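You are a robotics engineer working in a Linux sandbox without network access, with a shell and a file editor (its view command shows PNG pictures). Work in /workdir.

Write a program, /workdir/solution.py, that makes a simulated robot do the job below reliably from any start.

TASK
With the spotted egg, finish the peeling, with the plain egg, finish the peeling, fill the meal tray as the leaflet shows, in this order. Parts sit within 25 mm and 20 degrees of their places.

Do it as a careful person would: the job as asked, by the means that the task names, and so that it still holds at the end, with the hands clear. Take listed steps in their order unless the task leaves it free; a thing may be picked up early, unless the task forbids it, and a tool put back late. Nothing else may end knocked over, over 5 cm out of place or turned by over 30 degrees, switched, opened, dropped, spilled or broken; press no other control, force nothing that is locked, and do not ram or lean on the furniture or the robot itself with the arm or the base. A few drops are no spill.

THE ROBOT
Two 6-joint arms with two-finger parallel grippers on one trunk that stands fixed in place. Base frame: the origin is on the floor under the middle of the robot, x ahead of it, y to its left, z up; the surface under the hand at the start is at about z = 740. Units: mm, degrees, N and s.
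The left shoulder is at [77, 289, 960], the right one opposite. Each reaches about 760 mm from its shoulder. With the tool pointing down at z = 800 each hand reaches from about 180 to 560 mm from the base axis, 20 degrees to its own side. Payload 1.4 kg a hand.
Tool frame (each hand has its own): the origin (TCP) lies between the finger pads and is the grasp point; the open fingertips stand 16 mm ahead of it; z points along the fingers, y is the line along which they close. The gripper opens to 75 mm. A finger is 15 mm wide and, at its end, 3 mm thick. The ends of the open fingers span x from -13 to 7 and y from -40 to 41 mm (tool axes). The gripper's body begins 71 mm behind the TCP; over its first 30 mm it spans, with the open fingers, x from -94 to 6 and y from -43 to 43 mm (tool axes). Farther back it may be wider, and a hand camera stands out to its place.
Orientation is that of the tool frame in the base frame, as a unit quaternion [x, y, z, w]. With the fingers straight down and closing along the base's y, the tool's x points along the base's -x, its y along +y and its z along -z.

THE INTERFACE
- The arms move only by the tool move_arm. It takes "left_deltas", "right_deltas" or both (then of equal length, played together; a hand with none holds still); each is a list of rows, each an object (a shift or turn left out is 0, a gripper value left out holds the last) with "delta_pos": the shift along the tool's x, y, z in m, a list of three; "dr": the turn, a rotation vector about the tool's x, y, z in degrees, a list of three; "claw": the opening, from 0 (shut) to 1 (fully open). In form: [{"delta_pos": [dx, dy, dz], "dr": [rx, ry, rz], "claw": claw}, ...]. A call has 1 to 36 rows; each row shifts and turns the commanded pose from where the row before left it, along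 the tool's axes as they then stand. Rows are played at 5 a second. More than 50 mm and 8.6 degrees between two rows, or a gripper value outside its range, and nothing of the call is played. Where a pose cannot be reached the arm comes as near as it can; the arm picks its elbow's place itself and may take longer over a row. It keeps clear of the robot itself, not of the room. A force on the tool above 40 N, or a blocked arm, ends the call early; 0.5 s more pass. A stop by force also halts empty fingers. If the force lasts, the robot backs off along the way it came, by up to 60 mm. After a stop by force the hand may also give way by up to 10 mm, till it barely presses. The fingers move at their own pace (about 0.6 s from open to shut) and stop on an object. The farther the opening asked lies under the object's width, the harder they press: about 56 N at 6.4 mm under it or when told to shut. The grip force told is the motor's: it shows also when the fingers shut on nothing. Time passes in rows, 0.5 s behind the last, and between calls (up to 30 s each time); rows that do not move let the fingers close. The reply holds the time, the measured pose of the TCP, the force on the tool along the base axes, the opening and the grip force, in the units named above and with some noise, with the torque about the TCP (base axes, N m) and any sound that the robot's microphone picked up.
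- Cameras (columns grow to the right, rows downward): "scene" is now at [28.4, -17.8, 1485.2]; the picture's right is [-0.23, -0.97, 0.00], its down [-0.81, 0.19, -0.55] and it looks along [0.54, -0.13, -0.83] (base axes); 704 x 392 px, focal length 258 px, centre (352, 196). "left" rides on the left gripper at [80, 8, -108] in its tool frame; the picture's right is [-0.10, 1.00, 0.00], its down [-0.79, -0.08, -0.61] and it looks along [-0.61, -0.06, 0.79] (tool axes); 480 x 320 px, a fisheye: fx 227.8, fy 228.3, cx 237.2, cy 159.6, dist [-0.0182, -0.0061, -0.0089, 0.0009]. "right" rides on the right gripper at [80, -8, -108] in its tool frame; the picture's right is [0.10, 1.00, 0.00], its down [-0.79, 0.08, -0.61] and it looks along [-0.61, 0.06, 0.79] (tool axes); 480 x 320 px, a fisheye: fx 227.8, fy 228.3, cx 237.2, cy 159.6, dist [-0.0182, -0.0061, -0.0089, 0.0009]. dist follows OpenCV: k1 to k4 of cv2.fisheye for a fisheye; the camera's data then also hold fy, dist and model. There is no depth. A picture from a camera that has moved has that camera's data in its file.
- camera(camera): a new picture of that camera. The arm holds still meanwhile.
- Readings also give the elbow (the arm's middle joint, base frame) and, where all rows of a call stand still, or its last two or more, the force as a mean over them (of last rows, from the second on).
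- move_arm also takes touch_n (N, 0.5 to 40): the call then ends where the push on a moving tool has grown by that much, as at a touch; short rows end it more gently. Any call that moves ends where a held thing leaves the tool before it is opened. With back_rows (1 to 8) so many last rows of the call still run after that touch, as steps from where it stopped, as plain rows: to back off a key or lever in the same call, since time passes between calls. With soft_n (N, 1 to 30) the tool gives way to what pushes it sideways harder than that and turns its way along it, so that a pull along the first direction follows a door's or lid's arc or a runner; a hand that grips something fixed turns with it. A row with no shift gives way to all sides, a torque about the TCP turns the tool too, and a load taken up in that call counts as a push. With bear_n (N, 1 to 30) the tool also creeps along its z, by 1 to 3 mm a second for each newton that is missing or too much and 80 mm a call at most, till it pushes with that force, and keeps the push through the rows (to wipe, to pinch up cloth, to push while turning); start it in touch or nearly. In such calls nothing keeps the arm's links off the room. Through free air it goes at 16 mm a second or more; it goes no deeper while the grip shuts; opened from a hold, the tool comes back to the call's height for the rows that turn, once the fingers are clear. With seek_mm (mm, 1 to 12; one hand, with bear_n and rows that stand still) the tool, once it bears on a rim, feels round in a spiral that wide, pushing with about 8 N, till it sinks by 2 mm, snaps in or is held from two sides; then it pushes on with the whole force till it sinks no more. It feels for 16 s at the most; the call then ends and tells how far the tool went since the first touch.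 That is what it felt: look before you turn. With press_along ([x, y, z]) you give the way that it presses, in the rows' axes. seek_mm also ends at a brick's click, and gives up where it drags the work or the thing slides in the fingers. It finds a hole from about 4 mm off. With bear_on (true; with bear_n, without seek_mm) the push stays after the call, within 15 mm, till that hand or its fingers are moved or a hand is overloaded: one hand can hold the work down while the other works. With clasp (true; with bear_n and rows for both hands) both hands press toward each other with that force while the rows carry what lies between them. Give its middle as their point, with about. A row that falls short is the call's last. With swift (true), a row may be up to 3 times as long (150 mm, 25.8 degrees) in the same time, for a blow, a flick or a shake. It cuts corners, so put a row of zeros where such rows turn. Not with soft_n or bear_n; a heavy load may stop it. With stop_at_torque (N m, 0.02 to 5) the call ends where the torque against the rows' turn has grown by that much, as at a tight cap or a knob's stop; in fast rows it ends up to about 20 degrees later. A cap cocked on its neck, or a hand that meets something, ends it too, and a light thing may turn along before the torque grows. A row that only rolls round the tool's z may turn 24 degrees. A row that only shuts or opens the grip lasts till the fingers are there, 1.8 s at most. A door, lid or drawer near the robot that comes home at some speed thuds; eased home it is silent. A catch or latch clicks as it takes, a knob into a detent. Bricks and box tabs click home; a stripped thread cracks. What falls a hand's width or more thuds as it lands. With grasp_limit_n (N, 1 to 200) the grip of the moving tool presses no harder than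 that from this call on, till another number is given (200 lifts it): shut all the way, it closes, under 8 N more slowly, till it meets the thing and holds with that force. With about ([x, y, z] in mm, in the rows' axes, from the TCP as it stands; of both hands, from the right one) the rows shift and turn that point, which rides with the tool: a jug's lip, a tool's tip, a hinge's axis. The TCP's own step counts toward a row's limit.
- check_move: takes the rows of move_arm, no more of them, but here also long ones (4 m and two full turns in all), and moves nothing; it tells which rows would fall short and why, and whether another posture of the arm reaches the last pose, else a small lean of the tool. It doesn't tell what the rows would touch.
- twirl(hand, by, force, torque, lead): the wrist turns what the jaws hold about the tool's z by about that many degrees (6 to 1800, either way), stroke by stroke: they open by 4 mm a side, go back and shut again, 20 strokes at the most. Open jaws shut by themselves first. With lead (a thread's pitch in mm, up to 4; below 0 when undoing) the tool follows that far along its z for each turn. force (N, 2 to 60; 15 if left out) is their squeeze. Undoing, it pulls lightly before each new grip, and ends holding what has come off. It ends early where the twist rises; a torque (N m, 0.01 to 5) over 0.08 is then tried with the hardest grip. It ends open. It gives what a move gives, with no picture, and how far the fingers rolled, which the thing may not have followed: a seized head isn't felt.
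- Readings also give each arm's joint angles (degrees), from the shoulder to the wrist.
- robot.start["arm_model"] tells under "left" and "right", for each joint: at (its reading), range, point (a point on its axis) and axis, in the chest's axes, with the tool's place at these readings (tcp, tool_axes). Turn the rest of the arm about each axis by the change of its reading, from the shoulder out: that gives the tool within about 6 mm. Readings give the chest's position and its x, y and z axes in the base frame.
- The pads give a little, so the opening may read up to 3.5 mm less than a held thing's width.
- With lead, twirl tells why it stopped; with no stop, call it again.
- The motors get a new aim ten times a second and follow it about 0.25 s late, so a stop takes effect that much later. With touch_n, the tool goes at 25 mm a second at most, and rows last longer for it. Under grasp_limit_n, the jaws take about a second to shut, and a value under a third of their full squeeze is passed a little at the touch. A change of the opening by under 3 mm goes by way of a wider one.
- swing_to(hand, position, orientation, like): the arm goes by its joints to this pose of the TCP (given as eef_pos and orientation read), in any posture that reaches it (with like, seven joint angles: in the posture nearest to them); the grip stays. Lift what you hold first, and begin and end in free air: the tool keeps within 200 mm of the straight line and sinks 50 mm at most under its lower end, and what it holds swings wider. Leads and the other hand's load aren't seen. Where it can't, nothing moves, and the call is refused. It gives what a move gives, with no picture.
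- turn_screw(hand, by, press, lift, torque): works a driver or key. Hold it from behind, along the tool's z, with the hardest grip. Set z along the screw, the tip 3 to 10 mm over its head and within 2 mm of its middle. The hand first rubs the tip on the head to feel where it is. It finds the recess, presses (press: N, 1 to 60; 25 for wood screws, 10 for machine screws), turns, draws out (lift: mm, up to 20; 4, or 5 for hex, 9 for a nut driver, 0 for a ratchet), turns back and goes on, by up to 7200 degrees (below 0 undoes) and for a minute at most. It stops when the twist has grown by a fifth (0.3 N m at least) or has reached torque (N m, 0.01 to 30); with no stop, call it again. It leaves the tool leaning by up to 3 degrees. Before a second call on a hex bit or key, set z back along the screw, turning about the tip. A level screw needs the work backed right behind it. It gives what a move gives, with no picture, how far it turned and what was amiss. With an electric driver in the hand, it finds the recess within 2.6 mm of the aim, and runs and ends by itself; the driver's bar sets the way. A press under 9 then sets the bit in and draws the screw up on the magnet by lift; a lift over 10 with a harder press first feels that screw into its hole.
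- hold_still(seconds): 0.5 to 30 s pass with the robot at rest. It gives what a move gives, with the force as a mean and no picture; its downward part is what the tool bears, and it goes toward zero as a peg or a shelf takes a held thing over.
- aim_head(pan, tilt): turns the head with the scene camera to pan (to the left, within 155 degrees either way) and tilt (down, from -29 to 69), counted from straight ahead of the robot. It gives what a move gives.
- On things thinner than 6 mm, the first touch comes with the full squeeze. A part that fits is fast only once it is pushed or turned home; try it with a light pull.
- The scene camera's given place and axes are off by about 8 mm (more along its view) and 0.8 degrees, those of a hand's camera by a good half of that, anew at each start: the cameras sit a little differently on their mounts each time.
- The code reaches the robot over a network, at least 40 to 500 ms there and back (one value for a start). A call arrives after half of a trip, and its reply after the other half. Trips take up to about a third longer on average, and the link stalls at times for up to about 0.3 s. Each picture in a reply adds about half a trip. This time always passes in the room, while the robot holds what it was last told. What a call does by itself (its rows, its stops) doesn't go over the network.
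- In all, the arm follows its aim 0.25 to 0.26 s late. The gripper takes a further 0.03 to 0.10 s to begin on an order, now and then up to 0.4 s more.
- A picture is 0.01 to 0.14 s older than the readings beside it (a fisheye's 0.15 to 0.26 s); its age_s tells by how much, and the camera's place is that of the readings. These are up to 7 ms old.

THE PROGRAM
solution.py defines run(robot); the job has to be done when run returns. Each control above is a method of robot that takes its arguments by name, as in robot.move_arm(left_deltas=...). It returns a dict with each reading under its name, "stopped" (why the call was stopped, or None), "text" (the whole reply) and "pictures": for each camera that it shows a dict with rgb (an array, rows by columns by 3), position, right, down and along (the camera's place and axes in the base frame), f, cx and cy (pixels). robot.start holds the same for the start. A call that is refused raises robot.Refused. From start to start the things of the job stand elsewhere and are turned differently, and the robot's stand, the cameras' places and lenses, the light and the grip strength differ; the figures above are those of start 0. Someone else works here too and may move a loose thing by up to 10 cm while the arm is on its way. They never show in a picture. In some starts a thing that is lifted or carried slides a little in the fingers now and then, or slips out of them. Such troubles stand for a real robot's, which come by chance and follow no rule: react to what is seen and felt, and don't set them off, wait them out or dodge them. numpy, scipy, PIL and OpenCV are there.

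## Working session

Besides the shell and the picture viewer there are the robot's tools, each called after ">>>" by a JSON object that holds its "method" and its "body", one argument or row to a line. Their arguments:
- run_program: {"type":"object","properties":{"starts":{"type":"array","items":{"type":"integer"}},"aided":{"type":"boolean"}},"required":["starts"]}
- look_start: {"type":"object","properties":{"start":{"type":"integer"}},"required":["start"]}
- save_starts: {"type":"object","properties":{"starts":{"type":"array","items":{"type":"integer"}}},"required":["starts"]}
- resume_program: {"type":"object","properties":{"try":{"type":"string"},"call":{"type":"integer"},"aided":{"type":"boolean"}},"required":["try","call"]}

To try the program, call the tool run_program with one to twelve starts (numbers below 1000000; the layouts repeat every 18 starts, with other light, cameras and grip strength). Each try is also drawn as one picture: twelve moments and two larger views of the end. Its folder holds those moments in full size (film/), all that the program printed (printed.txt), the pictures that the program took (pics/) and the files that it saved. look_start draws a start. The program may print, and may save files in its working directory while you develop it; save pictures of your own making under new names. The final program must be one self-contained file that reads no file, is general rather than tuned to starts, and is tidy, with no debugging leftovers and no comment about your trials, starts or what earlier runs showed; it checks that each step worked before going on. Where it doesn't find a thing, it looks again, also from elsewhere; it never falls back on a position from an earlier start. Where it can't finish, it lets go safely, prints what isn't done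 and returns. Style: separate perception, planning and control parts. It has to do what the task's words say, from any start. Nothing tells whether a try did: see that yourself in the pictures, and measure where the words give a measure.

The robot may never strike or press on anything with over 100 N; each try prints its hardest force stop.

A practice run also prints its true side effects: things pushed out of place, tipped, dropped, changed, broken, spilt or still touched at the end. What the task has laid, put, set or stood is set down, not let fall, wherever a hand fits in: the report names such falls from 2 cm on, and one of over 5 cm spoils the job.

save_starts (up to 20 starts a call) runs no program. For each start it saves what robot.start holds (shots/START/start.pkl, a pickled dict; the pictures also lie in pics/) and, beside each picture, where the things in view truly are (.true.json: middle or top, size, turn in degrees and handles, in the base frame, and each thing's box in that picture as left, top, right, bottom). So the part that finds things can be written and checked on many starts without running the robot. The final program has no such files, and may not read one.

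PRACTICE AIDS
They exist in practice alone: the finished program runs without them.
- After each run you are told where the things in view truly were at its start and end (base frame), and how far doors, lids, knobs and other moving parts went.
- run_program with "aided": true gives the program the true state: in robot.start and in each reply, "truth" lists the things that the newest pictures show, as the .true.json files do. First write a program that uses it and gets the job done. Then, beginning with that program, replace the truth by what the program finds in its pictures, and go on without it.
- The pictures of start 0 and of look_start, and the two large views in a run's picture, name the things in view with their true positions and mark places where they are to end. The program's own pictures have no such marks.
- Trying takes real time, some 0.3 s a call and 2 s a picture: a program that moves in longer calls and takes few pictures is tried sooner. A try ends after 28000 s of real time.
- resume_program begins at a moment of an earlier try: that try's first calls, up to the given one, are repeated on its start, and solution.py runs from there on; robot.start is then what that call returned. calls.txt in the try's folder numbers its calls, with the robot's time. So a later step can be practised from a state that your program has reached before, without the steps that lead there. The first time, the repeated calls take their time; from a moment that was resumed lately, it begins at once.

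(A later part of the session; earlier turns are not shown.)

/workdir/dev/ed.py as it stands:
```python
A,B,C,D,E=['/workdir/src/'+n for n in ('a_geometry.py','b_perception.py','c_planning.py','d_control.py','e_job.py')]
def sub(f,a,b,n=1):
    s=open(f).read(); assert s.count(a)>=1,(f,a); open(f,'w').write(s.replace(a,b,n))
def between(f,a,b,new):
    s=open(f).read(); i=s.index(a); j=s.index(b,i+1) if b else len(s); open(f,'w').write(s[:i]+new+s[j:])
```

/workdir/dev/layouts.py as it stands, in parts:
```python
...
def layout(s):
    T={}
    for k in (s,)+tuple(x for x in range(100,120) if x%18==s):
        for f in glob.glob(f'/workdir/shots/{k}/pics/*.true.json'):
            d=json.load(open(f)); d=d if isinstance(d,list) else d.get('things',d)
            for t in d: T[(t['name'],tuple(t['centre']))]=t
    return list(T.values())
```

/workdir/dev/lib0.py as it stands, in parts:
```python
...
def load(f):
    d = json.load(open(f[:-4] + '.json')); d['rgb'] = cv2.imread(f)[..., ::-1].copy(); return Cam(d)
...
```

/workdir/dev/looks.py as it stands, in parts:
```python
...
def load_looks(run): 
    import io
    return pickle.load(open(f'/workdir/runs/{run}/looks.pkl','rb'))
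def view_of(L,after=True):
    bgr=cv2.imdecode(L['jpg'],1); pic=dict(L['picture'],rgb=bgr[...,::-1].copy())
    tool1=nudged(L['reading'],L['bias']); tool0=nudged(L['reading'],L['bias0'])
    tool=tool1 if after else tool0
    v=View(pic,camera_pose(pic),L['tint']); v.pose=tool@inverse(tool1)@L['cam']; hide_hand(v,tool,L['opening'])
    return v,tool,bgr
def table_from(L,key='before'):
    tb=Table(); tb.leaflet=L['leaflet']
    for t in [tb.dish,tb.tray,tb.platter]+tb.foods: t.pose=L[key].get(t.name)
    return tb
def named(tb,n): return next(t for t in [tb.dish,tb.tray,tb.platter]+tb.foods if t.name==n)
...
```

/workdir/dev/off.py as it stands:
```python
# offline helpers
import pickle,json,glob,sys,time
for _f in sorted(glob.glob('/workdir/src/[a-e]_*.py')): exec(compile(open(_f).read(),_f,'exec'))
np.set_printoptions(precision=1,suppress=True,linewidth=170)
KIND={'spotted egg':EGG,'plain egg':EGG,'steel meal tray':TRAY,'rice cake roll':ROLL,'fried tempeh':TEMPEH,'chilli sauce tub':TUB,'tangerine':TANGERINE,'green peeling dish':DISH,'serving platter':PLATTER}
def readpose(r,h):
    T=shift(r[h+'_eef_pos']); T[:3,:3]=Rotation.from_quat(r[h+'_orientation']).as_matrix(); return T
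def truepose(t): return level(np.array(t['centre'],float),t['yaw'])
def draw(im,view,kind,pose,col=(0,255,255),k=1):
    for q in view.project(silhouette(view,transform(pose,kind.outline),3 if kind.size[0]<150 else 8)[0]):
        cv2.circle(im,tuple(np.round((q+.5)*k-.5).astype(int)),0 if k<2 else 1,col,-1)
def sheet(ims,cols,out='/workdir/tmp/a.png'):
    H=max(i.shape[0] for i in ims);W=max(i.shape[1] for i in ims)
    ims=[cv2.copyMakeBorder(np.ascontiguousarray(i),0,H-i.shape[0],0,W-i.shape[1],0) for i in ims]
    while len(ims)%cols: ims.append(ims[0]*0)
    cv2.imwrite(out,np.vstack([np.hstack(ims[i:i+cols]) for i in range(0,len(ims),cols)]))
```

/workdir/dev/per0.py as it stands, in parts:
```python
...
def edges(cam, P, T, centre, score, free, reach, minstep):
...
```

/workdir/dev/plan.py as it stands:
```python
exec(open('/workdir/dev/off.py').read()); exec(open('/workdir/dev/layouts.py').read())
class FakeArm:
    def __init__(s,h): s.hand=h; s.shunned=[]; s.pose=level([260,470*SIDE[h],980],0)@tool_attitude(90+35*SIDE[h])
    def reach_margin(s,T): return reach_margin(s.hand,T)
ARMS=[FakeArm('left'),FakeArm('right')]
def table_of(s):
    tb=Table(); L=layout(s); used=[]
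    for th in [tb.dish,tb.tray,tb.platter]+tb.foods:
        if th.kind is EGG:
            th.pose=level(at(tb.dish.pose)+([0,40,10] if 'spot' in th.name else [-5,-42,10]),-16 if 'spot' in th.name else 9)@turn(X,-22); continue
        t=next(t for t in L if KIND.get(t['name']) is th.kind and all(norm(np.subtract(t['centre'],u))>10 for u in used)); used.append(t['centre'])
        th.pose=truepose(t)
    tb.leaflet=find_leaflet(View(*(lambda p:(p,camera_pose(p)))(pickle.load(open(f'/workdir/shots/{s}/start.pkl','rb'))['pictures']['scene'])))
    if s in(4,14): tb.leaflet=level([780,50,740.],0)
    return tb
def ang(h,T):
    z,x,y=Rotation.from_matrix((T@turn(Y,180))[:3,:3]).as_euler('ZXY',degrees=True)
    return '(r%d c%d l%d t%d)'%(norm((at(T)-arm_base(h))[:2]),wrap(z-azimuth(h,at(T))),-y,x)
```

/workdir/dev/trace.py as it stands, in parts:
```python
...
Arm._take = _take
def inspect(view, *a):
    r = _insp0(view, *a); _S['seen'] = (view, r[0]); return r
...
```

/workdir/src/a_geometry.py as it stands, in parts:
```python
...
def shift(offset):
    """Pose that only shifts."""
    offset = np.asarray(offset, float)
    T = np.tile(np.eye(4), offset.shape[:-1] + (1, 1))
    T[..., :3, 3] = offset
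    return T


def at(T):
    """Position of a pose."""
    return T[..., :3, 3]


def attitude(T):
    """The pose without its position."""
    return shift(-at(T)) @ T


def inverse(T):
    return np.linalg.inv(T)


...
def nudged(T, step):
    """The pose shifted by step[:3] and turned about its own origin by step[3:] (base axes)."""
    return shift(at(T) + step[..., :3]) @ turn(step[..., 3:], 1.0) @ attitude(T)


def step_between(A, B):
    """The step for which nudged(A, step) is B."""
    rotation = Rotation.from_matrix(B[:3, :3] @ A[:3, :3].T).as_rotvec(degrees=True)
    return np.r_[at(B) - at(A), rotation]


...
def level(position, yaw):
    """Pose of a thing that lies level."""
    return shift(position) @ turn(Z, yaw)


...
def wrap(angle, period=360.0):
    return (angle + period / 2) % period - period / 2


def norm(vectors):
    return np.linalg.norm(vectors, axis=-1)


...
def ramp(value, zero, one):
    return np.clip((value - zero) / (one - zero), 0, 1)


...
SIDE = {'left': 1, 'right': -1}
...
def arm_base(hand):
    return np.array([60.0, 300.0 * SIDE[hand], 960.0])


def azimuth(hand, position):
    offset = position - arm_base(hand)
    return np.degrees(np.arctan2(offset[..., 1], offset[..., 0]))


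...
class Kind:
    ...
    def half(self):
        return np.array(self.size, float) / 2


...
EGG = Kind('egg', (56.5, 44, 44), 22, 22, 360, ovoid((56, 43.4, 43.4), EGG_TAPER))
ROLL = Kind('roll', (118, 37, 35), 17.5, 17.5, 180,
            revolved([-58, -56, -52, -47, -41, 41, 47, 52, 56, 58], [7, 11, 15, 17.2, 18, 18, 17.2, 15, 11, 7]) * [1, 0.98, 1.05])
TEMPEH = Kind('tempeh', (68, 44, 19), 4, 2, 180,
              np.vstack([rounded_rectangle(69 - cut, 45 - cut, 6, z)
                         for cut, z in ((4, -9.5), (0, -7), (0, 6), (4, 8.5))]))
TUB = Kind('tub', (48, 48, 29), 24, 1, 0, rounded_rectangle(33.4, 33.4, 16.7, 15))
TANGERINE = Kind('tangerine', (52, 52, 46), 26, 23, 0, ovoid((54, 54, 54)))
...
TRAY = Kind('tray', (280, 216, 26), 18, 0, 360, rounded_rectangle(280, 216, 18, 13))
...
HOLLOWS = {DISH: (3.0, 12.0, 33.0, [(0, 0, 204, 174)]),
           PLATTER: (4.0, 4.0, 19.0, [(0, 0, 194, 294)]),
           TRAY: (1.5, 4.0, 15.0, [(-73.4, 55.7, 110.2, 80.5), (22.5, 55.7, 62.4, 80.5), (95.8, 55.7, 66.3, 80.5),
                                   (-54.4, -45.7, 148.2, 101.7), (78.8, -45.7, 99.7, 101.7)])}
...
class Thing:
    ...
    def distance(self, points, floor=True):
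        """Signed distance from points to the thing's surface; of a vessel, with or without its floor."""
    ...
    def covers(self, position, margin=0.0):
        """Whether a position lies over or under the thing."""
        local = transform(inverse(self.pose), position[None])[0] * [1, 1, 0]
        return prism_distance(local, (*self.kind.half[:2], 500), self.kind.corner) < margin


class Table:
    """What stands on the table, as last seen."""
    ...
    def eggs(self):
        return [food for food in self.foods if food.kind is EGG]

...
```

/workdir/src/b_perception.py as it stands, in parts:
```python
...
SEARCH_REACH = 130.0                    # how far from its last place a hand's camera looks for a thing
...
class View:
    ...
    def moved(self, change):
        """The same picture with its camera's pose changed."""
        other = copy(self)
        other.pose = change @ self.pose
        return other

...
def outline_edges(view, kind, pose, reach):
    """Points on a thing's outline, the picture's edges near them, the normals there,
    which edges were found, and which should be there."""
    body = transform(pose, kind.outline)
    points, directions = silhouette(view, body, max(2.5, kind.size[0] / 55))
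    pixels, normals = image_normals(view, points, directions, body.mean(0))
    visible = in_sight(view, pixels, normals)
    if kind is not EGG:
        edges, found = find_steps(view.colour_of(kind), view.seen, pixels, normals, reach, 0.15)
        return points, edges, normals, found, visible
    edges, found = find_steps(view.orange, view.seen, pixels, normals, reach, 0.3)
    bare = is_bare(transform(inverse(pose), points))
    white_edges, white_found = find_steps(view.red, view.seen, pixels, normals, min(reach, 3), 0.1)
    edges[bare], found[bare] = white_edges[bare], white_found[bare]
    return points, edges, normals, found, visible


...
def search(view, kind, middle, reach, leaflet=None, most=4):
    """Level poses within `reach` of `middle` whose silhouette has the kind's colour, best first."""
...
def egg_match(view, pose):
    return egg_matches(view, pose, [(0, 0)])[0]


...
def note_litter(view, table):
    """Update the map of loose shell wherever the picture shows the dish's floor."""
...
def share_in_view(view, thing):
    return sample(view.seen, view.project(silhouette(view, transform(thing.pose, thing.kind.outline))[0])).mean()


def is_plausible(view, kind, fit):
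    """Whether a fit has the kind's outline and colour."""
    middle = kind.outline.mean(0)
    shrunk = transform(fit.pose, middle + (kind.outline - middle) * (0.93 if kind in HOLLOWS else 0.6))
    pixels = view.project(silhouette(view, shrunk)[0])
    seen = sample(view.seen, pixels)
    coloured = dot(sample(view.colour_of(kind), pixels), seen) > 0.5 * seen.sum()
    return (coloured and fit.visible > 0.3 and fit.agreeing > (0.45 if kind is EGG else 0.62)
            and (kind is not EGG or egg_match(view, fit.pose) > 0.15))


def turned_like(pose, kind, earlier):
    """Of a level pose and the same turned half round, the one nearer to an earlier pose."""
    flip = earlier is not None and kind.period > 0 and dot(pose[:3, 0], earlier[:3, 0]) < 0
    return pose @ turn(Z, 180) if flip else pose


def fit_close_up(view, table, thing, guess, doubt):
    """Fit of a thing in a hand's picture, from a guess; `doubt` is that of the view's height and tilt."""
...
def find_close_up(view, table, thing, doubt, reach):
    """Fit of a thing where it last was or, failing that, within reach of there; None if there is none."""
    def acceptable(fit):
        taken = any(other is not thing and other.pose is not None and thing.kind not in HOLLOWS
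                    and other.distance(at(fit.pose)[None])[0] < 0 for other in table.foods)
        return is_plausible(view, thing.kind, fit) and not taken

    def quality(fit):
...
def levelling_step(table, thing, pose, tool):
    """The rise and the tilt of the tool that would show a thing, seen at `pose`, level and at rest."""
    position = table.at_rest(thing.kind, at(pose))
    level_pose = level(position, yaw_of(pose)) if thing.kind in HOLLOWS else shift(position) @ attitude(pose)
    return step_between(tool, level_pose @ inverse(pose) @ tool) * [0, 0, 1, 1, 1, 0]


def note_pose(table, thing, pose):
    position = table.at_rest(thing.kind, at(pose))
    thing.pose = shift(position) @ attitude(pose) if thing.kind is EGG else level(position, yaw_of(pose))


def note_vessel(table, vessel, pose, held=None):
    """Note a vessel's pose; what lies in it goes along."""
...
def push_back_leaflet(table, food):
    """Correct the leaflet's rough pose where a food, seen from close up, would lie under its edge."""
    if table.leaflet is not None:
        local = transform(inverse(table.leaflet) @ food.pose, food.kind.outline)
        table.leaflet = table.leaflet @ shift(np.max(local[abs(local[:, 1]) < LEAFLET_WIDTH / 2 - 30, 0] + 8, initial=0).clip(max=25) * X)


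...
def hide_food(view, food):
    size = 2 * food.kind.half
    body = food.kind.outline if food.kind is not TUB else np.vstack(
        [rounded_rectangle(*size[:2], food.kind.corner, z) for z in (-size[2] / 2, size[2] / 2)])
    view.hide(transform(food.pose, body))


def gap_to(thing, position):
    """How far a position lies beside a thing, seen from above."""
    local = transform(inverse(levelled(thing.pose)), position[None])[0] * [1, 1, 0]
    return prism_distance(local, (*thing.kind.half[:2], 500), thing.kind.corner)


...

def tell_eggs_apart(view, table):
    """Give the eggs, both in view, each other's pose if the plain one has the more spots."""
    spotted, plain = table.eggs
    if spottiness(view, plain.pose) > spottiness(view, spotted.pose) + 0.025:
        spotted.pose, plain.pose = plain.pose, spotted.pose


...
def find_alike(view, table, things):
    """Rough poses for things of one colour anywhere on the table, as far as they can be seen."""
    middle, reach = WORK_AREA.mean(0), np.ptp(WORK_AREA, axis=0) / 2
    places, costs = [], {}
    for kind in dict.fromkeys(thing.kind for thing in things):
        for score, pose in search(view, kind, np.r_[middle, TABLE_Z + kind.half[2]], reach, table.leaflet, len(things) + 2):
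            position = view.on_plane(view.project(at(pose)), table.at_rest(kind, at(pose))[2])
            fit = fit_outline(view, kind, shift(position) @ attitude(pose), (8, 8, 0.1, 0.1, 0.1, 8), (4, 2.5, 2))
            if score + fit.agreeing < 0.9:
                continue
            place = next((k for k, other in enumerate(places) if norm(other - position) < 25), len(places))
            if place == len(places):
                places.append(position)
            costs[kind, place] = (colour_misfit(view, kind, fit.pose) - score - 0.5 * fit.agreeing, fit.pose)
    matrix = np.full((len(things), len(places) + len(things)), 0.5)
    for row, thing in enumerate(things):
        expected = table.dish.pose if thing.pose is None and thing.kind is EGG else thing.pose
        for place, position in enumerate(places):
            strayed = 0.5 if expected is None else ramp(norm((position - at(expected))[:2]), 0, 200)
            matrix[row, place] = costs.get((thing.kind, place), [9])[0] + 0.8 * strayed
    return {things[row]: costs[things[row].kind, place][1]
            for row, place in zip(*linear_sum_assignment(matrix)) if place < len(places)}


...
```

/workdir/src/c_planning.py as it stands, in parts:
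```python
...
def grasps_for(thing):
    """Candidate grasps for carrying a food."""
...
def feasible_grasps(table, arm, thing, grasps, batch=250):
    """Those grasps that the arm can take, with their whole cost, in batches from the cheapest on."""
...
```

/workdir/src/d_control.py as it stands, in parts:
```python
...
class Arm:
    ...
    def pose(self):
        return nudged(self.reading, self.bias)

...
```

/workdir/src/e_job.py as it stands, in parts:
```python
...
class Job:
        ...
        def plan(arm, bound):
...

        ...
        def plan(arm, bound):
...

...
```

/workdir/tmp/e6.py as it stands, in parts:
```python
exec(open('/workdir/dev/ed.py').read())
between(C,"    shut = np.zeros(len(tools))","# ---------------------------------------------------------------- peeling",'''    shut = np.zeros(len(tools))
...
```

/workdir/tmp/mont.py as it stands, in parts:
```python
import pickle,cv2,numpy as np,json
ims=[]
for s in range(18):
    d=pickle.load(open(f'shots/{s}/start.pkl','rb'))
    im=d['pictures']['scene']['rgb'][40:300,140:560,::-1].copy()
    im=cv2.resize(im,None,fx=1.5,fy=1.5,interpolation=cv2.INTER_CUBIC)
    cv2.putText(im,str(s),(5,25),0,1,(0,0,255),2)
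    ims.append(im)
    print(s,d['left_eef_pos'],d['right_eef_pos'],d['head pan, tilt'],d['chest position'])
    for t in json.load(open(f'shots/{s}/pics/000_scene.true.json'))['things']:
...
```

View /workdir/tmp/a.png

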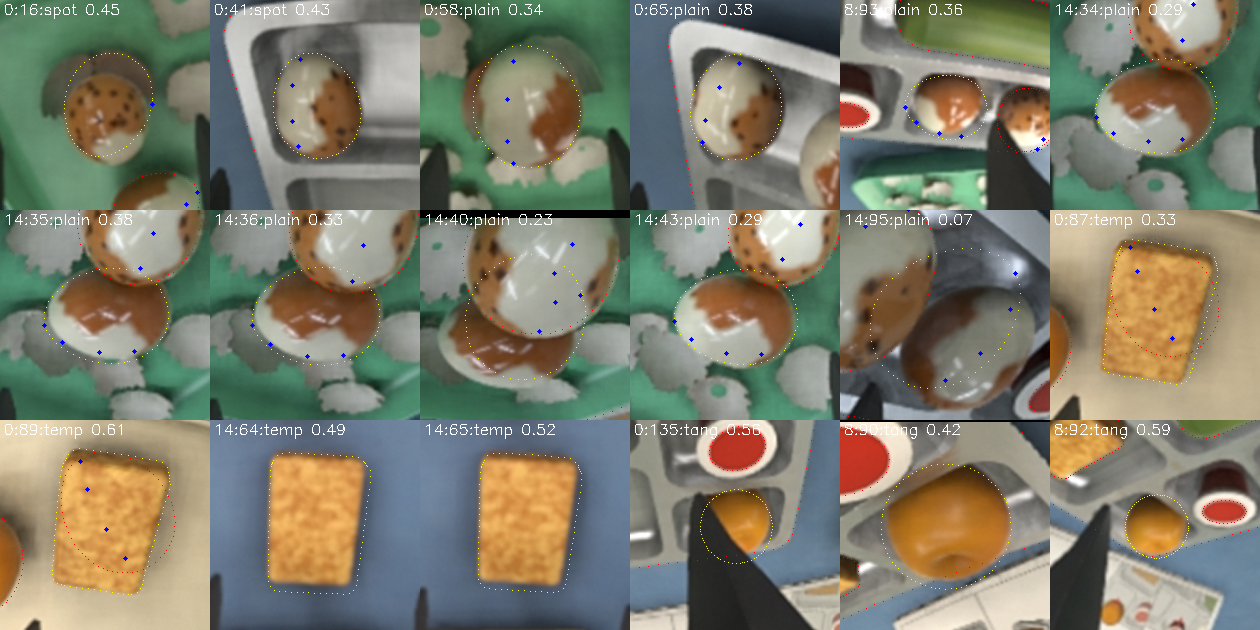

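```bash
cd /workdir && grep -E "look#(63|64|65|66|67|68) " runs/023_start14/trace.txt | cut -c1-170; grep -E "look#(86|87|88|89) " runs/023_start0/trace.txt | cut -c1-190;  awk '$1>=250 && $1<=283' runs/023_start14/trace.txt | cut -c1-170 | grep -v area; python dev/looks.py 023_start14 3 0.9 - 64 66 31 32 33 34
```

```text
596 t988 look#63 r[437, -45, 827](r455 c64 l0 t-9) bias [-5.3 -1.3  0.4] tray(1,7,0;2) firs(0,7,-3;1) plai(2,9,-2;3)~-37 cpu0.8
680 t1296 look#64 r[350, -324, 818](r291 c0 l-1 t2) bias [-7.9  1.   1. ] tray(-13,-5,0;1) tang(-10,5,0;0) MISSING tempeh cpu0.4
689 t1309 look#65 r[349, -323, 822](r289 c0 l5 t0) bias [-6.1  1.   1.3] tray(-12,-3,0;1) tang(-10,6,0;0) MISSING tempeh cpu0.4
698 t1323 look#66 r[353, -324, 826](r294 c0 l28 t0) bias [2.  1.2 1.7] plat(-7,4,0;1) temp(2,0,0;1) tang(1,2,0;0) cpu0.9
703 t1328 look#67 r[348, -325, 788](r288 c0 l23 t0) bias [-2.2  0.8  0.9] tray(-9,-3,0;1) temp(-1,-2,0;-2) tang(-5,-0,0;0) cpu0.7
712 t1345 look#68 r[434, -183, 814](r391 c79 l21 t0) bias [-0.6 -0.5  1. ] tray(-2,4,0;2) held temp(1,6,-2;-0) [ 0.6  0.2  3.7  1.6  0.3 -1.3] cpu0.2
713 t1195 look#86 r[376, -162, 826](r345 c-23 l12 t0) bias [-4.   0.1  2.6] tray(-6,9,0;3) seco(-0,7,-3;3) plai(-7,10,-2;22)~-14 tub(6,5,0;0) cpu1.2
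716 t1202 look#87 r[544, -388, 828](r492 c-73 l9 t1) bias [-1.   2.1  1.6] plat(-0,-0,0;3) tang(-2,-7,0;0) firs(-1,2,-0;3) MISSING tempeh cpu1.3
725 t1219 look#88 r[544, -395, 824](r493 c106 l3 t0) bias [-1.4  1.   2.4] plat(4,2,0;3) tang(2,-3,0;0) firs(3,7,-0;4) MISSING tempeh cpu1.4
734 t1236 look#89 r[548, -385, 825](r495 c-73 l16 t1) bias [-1.4  2.   1.3] plat(1,3,0;3) tang(-1,-4,0;0) firs(0,5,-0;3) MISSING tempeh cpu1.4
252 t389 look#32 l[492, 138, 799](r461 c67 l2 t0) bias [-2.3  1.3  1.1] dish(-3,-4,0;0) plai(-2,-3,0;-1)~20 cpu0.3
254 t392 down l[494, 140, 780](r462 c67 l2 t0) miss [ 1.9  0.6  2.5  0.3 -0.4  0.2]
258 t396 grip 2 l[492, 140, 776](r460 c67 l1 t0) opening 43.4 force 3.4
264 t403 pressed 13.6 l[491, 141, 763](r459 c67 l1 t0) opening 43.5
269 t413 grip 2 l[494, 139, 782](r463 c67 l2 t0) opening 0.5 force 9.2
269 t413 SETBACK the fingers did not close on the plain egg
273 t419 let go 10.5
273 t419 plan cpu0.2 3.7 l[492, 140, 766](r460 c67 l-1 t0) -> l[492, 140, 766](r460 c67 l-1 t0) gap4
276 t421 look#33 l[492, 140, 825](r460 c67 l-1 t0) bias [-2.3  1.2  1.1] dish(-3,-3,0;0) plai(-3,-1,-1;2)~-8 spot(-0,-0,-1;-18)~54 cpu1.5
276 t421 SETBACK no way to get at the plain egg
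279 t426 let go 85.2
279 t426 plan cpu0.0 None
279 t426 plan cpu1.0 17.0 l[519, 187, 771](r472 c-36 l0 t0) -> l[535, 189, 770](r487 c-16 l16 t2) gap8
282 t433 look#34 l[518, 190, 824](r471 c-36 l0 t0) bias [-2.3  1.   0.3] dish(-2,-2,0;-0) spot(-1,-3,-1;-3)~14 MISSING plain egg cpu1.3
282 t433 SETBACK the plain egg is not where it was expected
```

View /workdir/tmp/a.png

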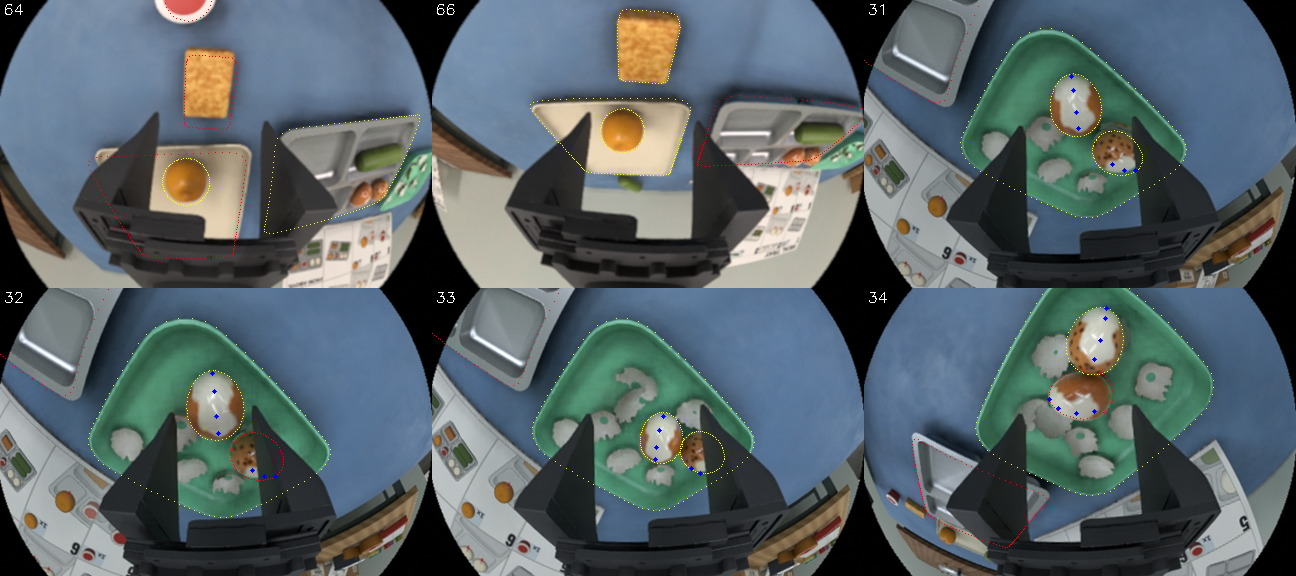

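```bash
cd /workdir && cat > tmp/edit.py <<'EOF'
exec(open('/workdir/dev/ed.py').read())
sub(B,'''    which edges were found, and which should be there."""''','''    which edges were found, and how surely each should show."""''')
sub(B,'''    edges[bare], found[bare] = white_edges[bare], white_found[bare]
    return points, edges, normals, found, visible''','''    edges[bare], found[bare] = white_edges[bare], white_found[bare]
    return points, edges, normals, found, visible * np.where(bare & ~found, 0.3, 1)''')
between(B,'def inspect(view','def tell_eggs_apart','''def without_neighbours(view, table, thing):
    """The view with the other foods near a food marked as hidden."""
    view = copy(view)
    for other in table.foods if thing.kind not in HOLLOWS else []:
        if other is not thing and other.pose is not None and norm(at(other.pose) - at(thing.pose)) < 2 * SEARCH_REACH:
            hide_food(view, other)
    return view


def inspect(view, table, tool, doubt, wanted=(), held=None):
    """Update the things near the hand from a picture of its camera, searching widely for the wanted ones.
    Returns the things shown and the error found in the tool's height and tilt."""
    def near(things, limit, share):
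        close = [thing for thing in things if thing.pose is not None and thing is not held and
                 (thing in wanted or gap_to(thing, at(tool)) < limit and share_in_view(view, thing) > share)]
        return sorted(close, key=lambda thing: (thing not in wanted, gap_to(thing, at(tool))))

    shown, corrected, gauge = [], tool, None
    for thing in near(table.vessels, 110, 0.35) + near(table.foods, 140, 0.65):
        gauged = gauge is not None and gap_to(gauge, at(thing.pose)) < 45
        fit = find_close_up(without_neighbours(view, table, thing), table, thing, (0.3, 0.3) if gauged else doubt,
                            SEARCH_REACH if thing in wanted else 40)
        if fit is None:
            continue
        if gauge is None or not gauged and thing is wanted[0] if wanted else gauge is None:
            change = nudged(corrected, levelling_step(table, thing, fit.pose, corrected)) @ inverse(corrected)
            view, fit.pose, corrected, gauge = view.moved(change), change @ fit.pose, change @ corrected, thing
        if thing.kind in HOLLOWS:
            note_vessel(table, thing, fit.pose, held)
        else:
            note_pose(table, thing, fit.pose)
            push_back_leaflet(table, thing)
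        shown.append(thing)
    if all(egg in shown for egg in table.eggs):
        tell_eggs_apart(view, table)
    if table.dish in shown:
        note_litter(view, table)
    return shown, step_between(tool, corrected)


''')
sub(B,"if gauge is None or not gauged and thing is wanted[0] if wanted else gauge is None:","if gauge is None or thing in wanted[:1] and not gauged:")
EOF
python tmp/edit.py; cat > dev/scores.py <<'EOF'
# scores.py RUN... : measures of true and false egg fits
exec(open('/workdir/dev/looks.py').read())
rng=np.random.default_rng(0); R=[]
for run in sys.argv[1:]:
    for i,L in enumerate(load_looks(run)):
        if L['held'] or not L['truth'] or not any(n in L['shown'] for n in('dish','tray','platter')): continue
        tb=table_from(L,'after'); v,tool,_=view_of(L); V=named(tb,[n for n in L['shown'] if n in('dish','tray','platter')][0]); t=[t for t in L['truth'] if KIND.get(t['name']) is V.kind]
        if not t: continue
        F=V.pose@inverse(turned_like(truepose(t[0]),V.kind,V.pose)); F[2,3]=0
        T={t['name']:F@truepose(t) for t in L['truth'] if KIND.get(t['name']) is EGG}
        for th in tb.eggs:
            if th.name in T:
                if norm(at(th.pose)-at(T[th.name]))>15: th.pose=shift(at(T[th.name]))@attitude(th.pose)
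        for th in tb.eggs:
            if th.name in T and gap_to(th,at(tool))<70 and share_in_view(v,th)>.6:
                w=without_neighbours(v,tb,th); keep=th.pose; th.pose=nudged(keep,rng.normal(size=6)*[3,3,0,5,5,8]); f=fit_close_up(w,tb,th,th.pose,(.3,.3)); th.pose=keep
                R.append((run,i,th.name,1,norm((at(f.pose)-at(T[th.name]))[:2]),f.agreeing,egg_match(w,f.pose),f.visible,tb.tray.covers(at(keep))))
        if rng.random()<.35:
            th=tb.eggs[0]; w=copy(v)
            for n in T: hide_food(w,Thing('',EGG,T[n]))
            for _,p in search(w,EGG,np.r_[at(tool)[:2],765],110,tb.leaflet,2):
                if min([norm(at(p)-at(q)) for q in T.values()]+[99])<30: continue
                f=fit_close_up(w,tb,th,p,(.3,.3)); what=[o.name for o in tb.foods[2:] if o.distance(at(f.pose)[None])[0]<5]
                R.append((run,i,(what or ['other'])[0],0,0,f.agreeing,egg_match(w,f.pose),f.visible,False))
pickle.dump(R,open('/workdir/tmp/scores.pkl','wb'))
import matplotlib; matplotlib.use('Agg'); import matplotlib.pyplot as P
P.figure(figsize=(9,6))
for lab,sel,c in(('good dish',lambda r:r[3] and r[4]<6 and not r[8],'g'),('good tray',lambda r:r[3] and r[4]<6 and r[8],'c'),('off>6',lambda r:r[3] and r[4]>=6,'orange'),('false',lambda r:not r[3] and r[2]=='other','r'),('false food',lambda r:not r[3] and r[2]!='other','m')):
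    q=np.array([r[5:7] for r in R if sel(r)]).reshape(-1,2); P.plot(*q.T,'.',color=c,label='%s %d'%(lab,len(q)))
P.legend(); P.grid(); P.xlabel('agreeing'); P.ylabel('match'); P.savefig('/workdir/tmp/a.png',dpi=90)
EOF
time python dev/scores.py 023_start0 023_start8 023_start13 023_start14 020_start5 020_start6
```

```text
Traceback (most recent call last):
  File "/workdir/dev/scores.py", line 26, in <module>
    import matplotlib; matplotlib.use('Agg'); import matplotlib.pyplot as P
    ^^^^^^^^^^^^^^^^^
ModuleNotFoundError: No module named 'matplotlib'

real	2m56.039s
user	2m36.811s
sys	0m1.262s
```

View /workdir/tmp/a.png

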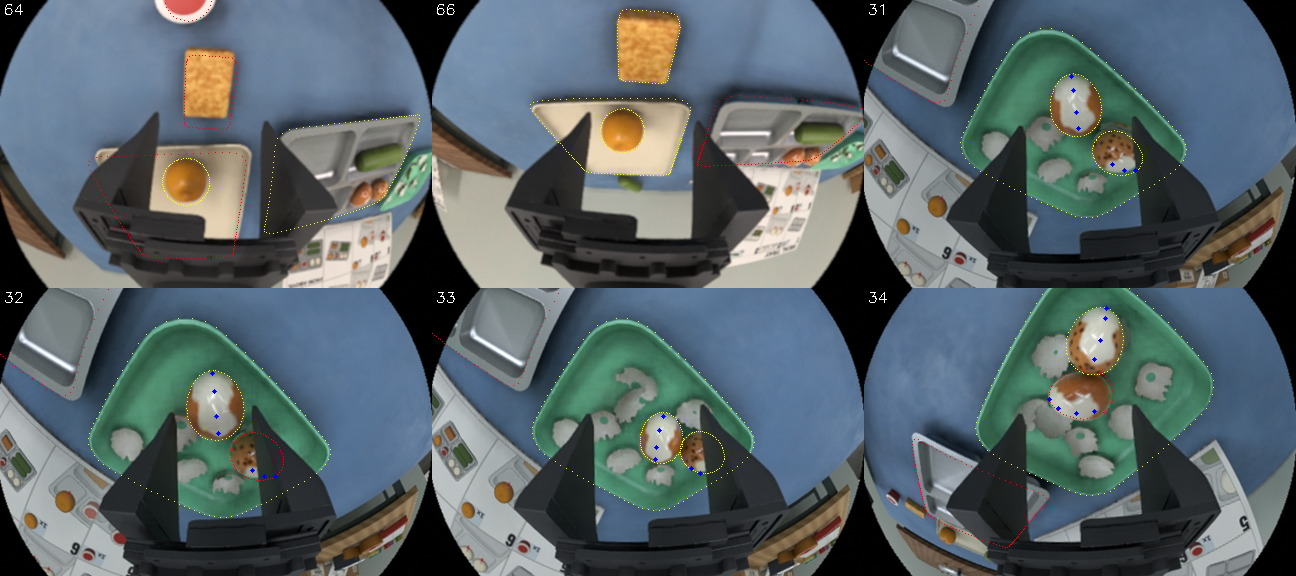

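```bash
cd /workdir && python - <<'EOF'
s=open('dev/scores.py').read(); i=s.index('import matplotlib'); open('dev/scores.py','w').write(s[:i]+"exec(open('/workdir/dev/scoreplot.py').read())\n")
open('dev/scoreplot.py','w').write('''import pickle,cv2,numpy as np
R=pickle.load(open('/workdir/tmp/scores.pkl','rb')); im=np.full((520,760,3),255,np.uint8); P=lambda a,m:(int(30+a*700),int(380-m*480))
for a in np.arange(0,1.01,.1): cv2.line(im,P(a,-.3),P(a,.8),(220,)*3); cv2.putText(im,'%.1f'%a,P(a-.02,-.27),0,.4,0)
for m in np.arange(-.2,.8,.1): cv2.line(im,P(0,m),P(1,m),(220,)*3); cv2.putText(im,'%.1f'%m,P(-.04,m),0,.4,0)
for k,(lab,sel,c) in enumerate((('good dish',lambda r:r[3] and r[4]<6 and not r[8],(0,160,0)),('good tray',lambda r:r[3] and r[4]<6 and r[8],(220,160,0)),('off>6',lambda r:r[3] and r[4]>=6,(0,160,255)),('false',lambda r:not r[3] and r[2]=='other',(0,0,255)),('false food',lambda r:not r[3] and r[2]!='other',(255,0,255)))):
    q=[r for r in R if sel(r)]; cv2.putText(im,'%s %d'%(lab,len(q)),(40,20+16*k),0,.5,c)
    for r in q: cv2.circle(im,P(r[5],r[6]),2,c,-1)
cv2.imwrite('/workdir/tmp/a.png',im)
''')
EOF
python dev/scoreplot.py
```

```text
(no output)
```

View /workdir/tmp/a.png

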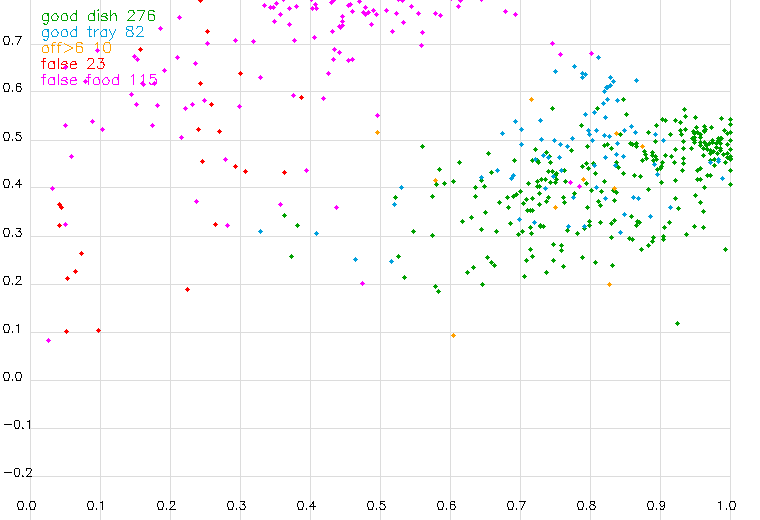

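```bash
cd /workdir && cat > tmp/edit.py <<'EOF'
exec(open('/workdir/dev/ed.py').read())
sub(B,'''def is_plausible(view, kind, fit):
    """Whether a fit has the kind's outline and colour."""''','''def is_plausible(view, kind, fit, trust=0.0):
    """Whether a fit has the kind's outline and colour. With `trust`, from 0 to 1, less of the outline will do."""''')
sub(B,'''fit.agreeing > (0.45 if kind is EGG else 0.62)
            and (kind is not EGG or egg_match(view, fit.pose) > 0.15))''','''fit.agreeing > (0.5 if kind is EGG else 0.62) - 0.19 * trust
            and (kind is not EGG or egg_match(view, fit.pose) > 0.08))''')
sub(B,'''        return is_plausible(view, thing.kind, fit) and not taken
''','''        trust = ramp(norm(at(fit.pose) - at(thing.pose)), 25, 12) * (thing.kind not in HOLLOWS)
        return is_plausible(view, thing.kind, fit, trust) and not taken
''')
sub(B,'if norm(other - position) < 25)','if norm(other - position) < 36)')
EOF
python tmp/edit.py; cat > tmp/reachmap.py <<'EOF'
exec(open('/workdir/dev/plan.py').read())
arm=ARMS[1]
for kind,name in((ROLL,'first roll'),(TEMPEH,'tempeh'),(TUB,'tub'),(TANGERINE,'tangerine'),(EGG,'plain egg')):
  for yaw in ((0,15,30,45,60,75,90) if kind.period==180 else (0,90) if kind is EGG else (0,)):
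    row=''
    for r in range(180,780,20):
        tb=Table(); tb.dish.pose=level([540,300,755.],0); th=next(f for f in tb.foods if f.name==name); th.pose=level([60+r,-300,740+kind.half[2]],yaw)
        if r<200: row+='  '; continue
        best=np.inf
        for least,g in feasible_grasps(tb,arm,th,grasps_for(th)):
            if least>best: break
            if len(g.cost): best=min(best,g.cost.min())
        row+=' .' if best==np.inf else '%2d'%min(best,99)
    print('%-10s%3d'%(kind.name,yaw),row)
print(' '*13,''.join('%-10d'%r for r in range(180,780,100)))
EOF
python tmp/reachmap.py; cat dev/layouts.py; python - <<'EOF'
exec(open('/workdir/dev/plan.py').read())
for s in range(18):
    L=layout(s); o=[]
    for t in L:
        k=KIND.get(t['name'])
        if k in (ROLL,TEMPEH,TUB,TANGERINE):
            p=np.array(t['centre'],float); h=min(SIDE,key=lambda h:norm(p-arm_base(h)))
            o.append('%s%s%d/%d%s'%(k.name[:3],h[0],norm((p-arm_base(h))[:2]),abs(wrap(t['yaw']-azimuth(h,p),180))*(k.period>0),'p' if p[2]>740+k.half[2]+2 else ''))
        if k is TRAY: o.append('tray%s/%d'%(np.round(t['centre'][:2]).astype(int).tolist(),t['yaw']))
    print(s,*o)
EOF
```

```text
roll        0    2 1 1 1 1 1 1 1 1 1 1 1 1 1 1 1 1 1 2 2 2 2 3 3 3 5 . . .
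roll       15    1 1 1 1 1 1 1 1 1 1 1 1 1 1 1 1 1 1 2 2 2 2 3 3 3 6 . . .
roll       30    1 1 1 1 1 1 1 1 1 1 1 1 1 1 1 1 1 2 2 2 2 3 3 3 5 7 . . .
roll       45    1 1 1 1 1 1 1 1 1 1 1 1 1 1 1 1 1 2 2 2 3 3 4 5 8 . . . .
roll       60    1 1 1 1 1 1 1 1 1 1 1 1 1 1 1 1 1 2 2 3 4 4 7 9 . . . . .
roll       75    1 1 1 1 1 1 1 1 1 1 1 1 1 1 1 1 1 2 2 2 5 6 . . . . . . .
roll       90    1 1 1 1 1 1 1 1 1 1 1 1 1 1 1 1 2 2 2 5 5 9 . . . . . . .
tempeh      0    2 2 2 2 2 2 2 2 2 2 2 2 2 2 2 2 2 2 3 3 3 3 4 4 4 . . . .
tempeh     15    2 2 2 2 2 2 2 2 2 2 2 2 2 2 2 2 2 2 3 3 3 3 4 4 5 . . . .
tempeh     30    2 2 2 2 2 2 2 2 2 2 2 2 2 2 2 2 2 2 3 3 3 4 4 4 . . . . .
tempeh     45    2 2 2 2 2 2 2 2 2 2 2 2 2 2 2 2 2 2 3 3 4 4 6 . . . . . .
tempeh     60    2 2 2 2 2 2 2 2 2 2 2 2 2 2 2 2 2 3 3 4 6 . . . . . . . .
tempeh     75    2 2 2 2 2 2 2 2 2 2 2 2 2 2 2 2 2 3 . . . . . . . . . . .
tempeh     90    2 2 2 2 2 2 2 2 2 2 2 2 2 2 2 2 3 . . . . . . . . . . . .
tub         0    1 1 1 1 1 1 1 1 1 1 1 1 1 1 1 1 1 1 1 1 2 2 2 2 4 7 . . .
tangerine   0    1 1 1 1 1 1 1 1 1 1 1 1 1 1 1 1 1 1 1 1 2 2 2 2 3 8 . . .
egg         0    1 1 1 1 1 1 1 1 1 1 1 1 1 1 1 1 1 1 1 1 2 2 2 2 411 . . .
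egg        90    1 1 1 1 1 1 1 1 1 1 1 1 1 1 1 1 1 1 1 1 2 2 2 2 417 . . .
              180       280       380       480       580       680       
import json,glob,numpy as np
def layout(s):
    T={}
    for k in (s,)+tuple(x for x in range(100,120) if x%18==s):
        for f in glob.glob(f'/workdir/shots/{k}/pics/*.true.json'):
            d=json.load(open(f)); d=d if isinstance(d,list) else d.get('things',d)
            for t in d: T[(t['name'],tuple(t['centre']))]=t
    return list(T.values())
0 tray[449, -105]/2 rolr632/81p rolr565/80p temr488/78p tubr278/0 tanr418/0p
1 tray[435, -86]/-4 rolr540/41 rolr639/12 temr526/87p tubr471/0p tanr397/0p
2 tray[553, -19]/176 rolr589/68p rolr461/13 temr314/55 tubr689/0 tanr399/0p
3 tray[446, -9]/-171 rolr614/87p rolr514/78p temr311/59 tubr443/0p tanr402/0p
4 tray[570, -22]/7 rolr610/87p rolr313/30 temr474/87p tubr535/0 tanr399/0p
5 tray[398, 7]/-82 rolr610/87p rolr542/87p temr317/63 tubr474/0 tanr399/0p
6 tray[546, 57]/16 rolr639/80p rolr265/76 temr494/80p tubr525/0p tanr418/0p tubr525/0p tanr417/0p
7 tray[410, -65]/175 rolr670/89 rolr251/83 temr475/78p tubr604/0 tanr397/0p
8 tray[547, 1]/-19 rolr737/65 rolr542/87p temr241/62 tubr425/0p tanr399/0p
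9 tray[406, 12]/179 rolr500/12 rolr618/36p temr306/77 tubr664/0 tanr414/0p
10 tray[427, -65]/-100 rolr559/86p rolr444/41p temr618/82 tubr343/0p tanr345/0p
11 tray[540, -20]/4 rolr622/88p rolr554/88p temr273/46 tubr314/0 tanr411/0p rolr623/88p rolr555/88p temr273/46
12 tray[574, 12]/175 rolr558/6 rolr594/83p temr489/86p tubr358/0 tanr414/0p
13 tray[515, 12]/-90 rolr740/41 rolr479/26p temr513/66p tubl694/0 tanr390/0p
14 tray[483, -99]/-84 rolr547/82p temr284/0 tubr203/0 tanr400/0p rolr750/25
15 tray[528, 5]/-87 rolr628/81p rolr550/88p temr270/32 tubr403/0p tanr406/0p
16 tray[432, -98]/-155 rolr614/82p rolr505/46p temr601/19 tubr636/0 tanr400/0p
17 tray[538, -50]/-94 rolr488/24 rolr697/60 temr507/6p tubr248/0 tanr397/0p
```

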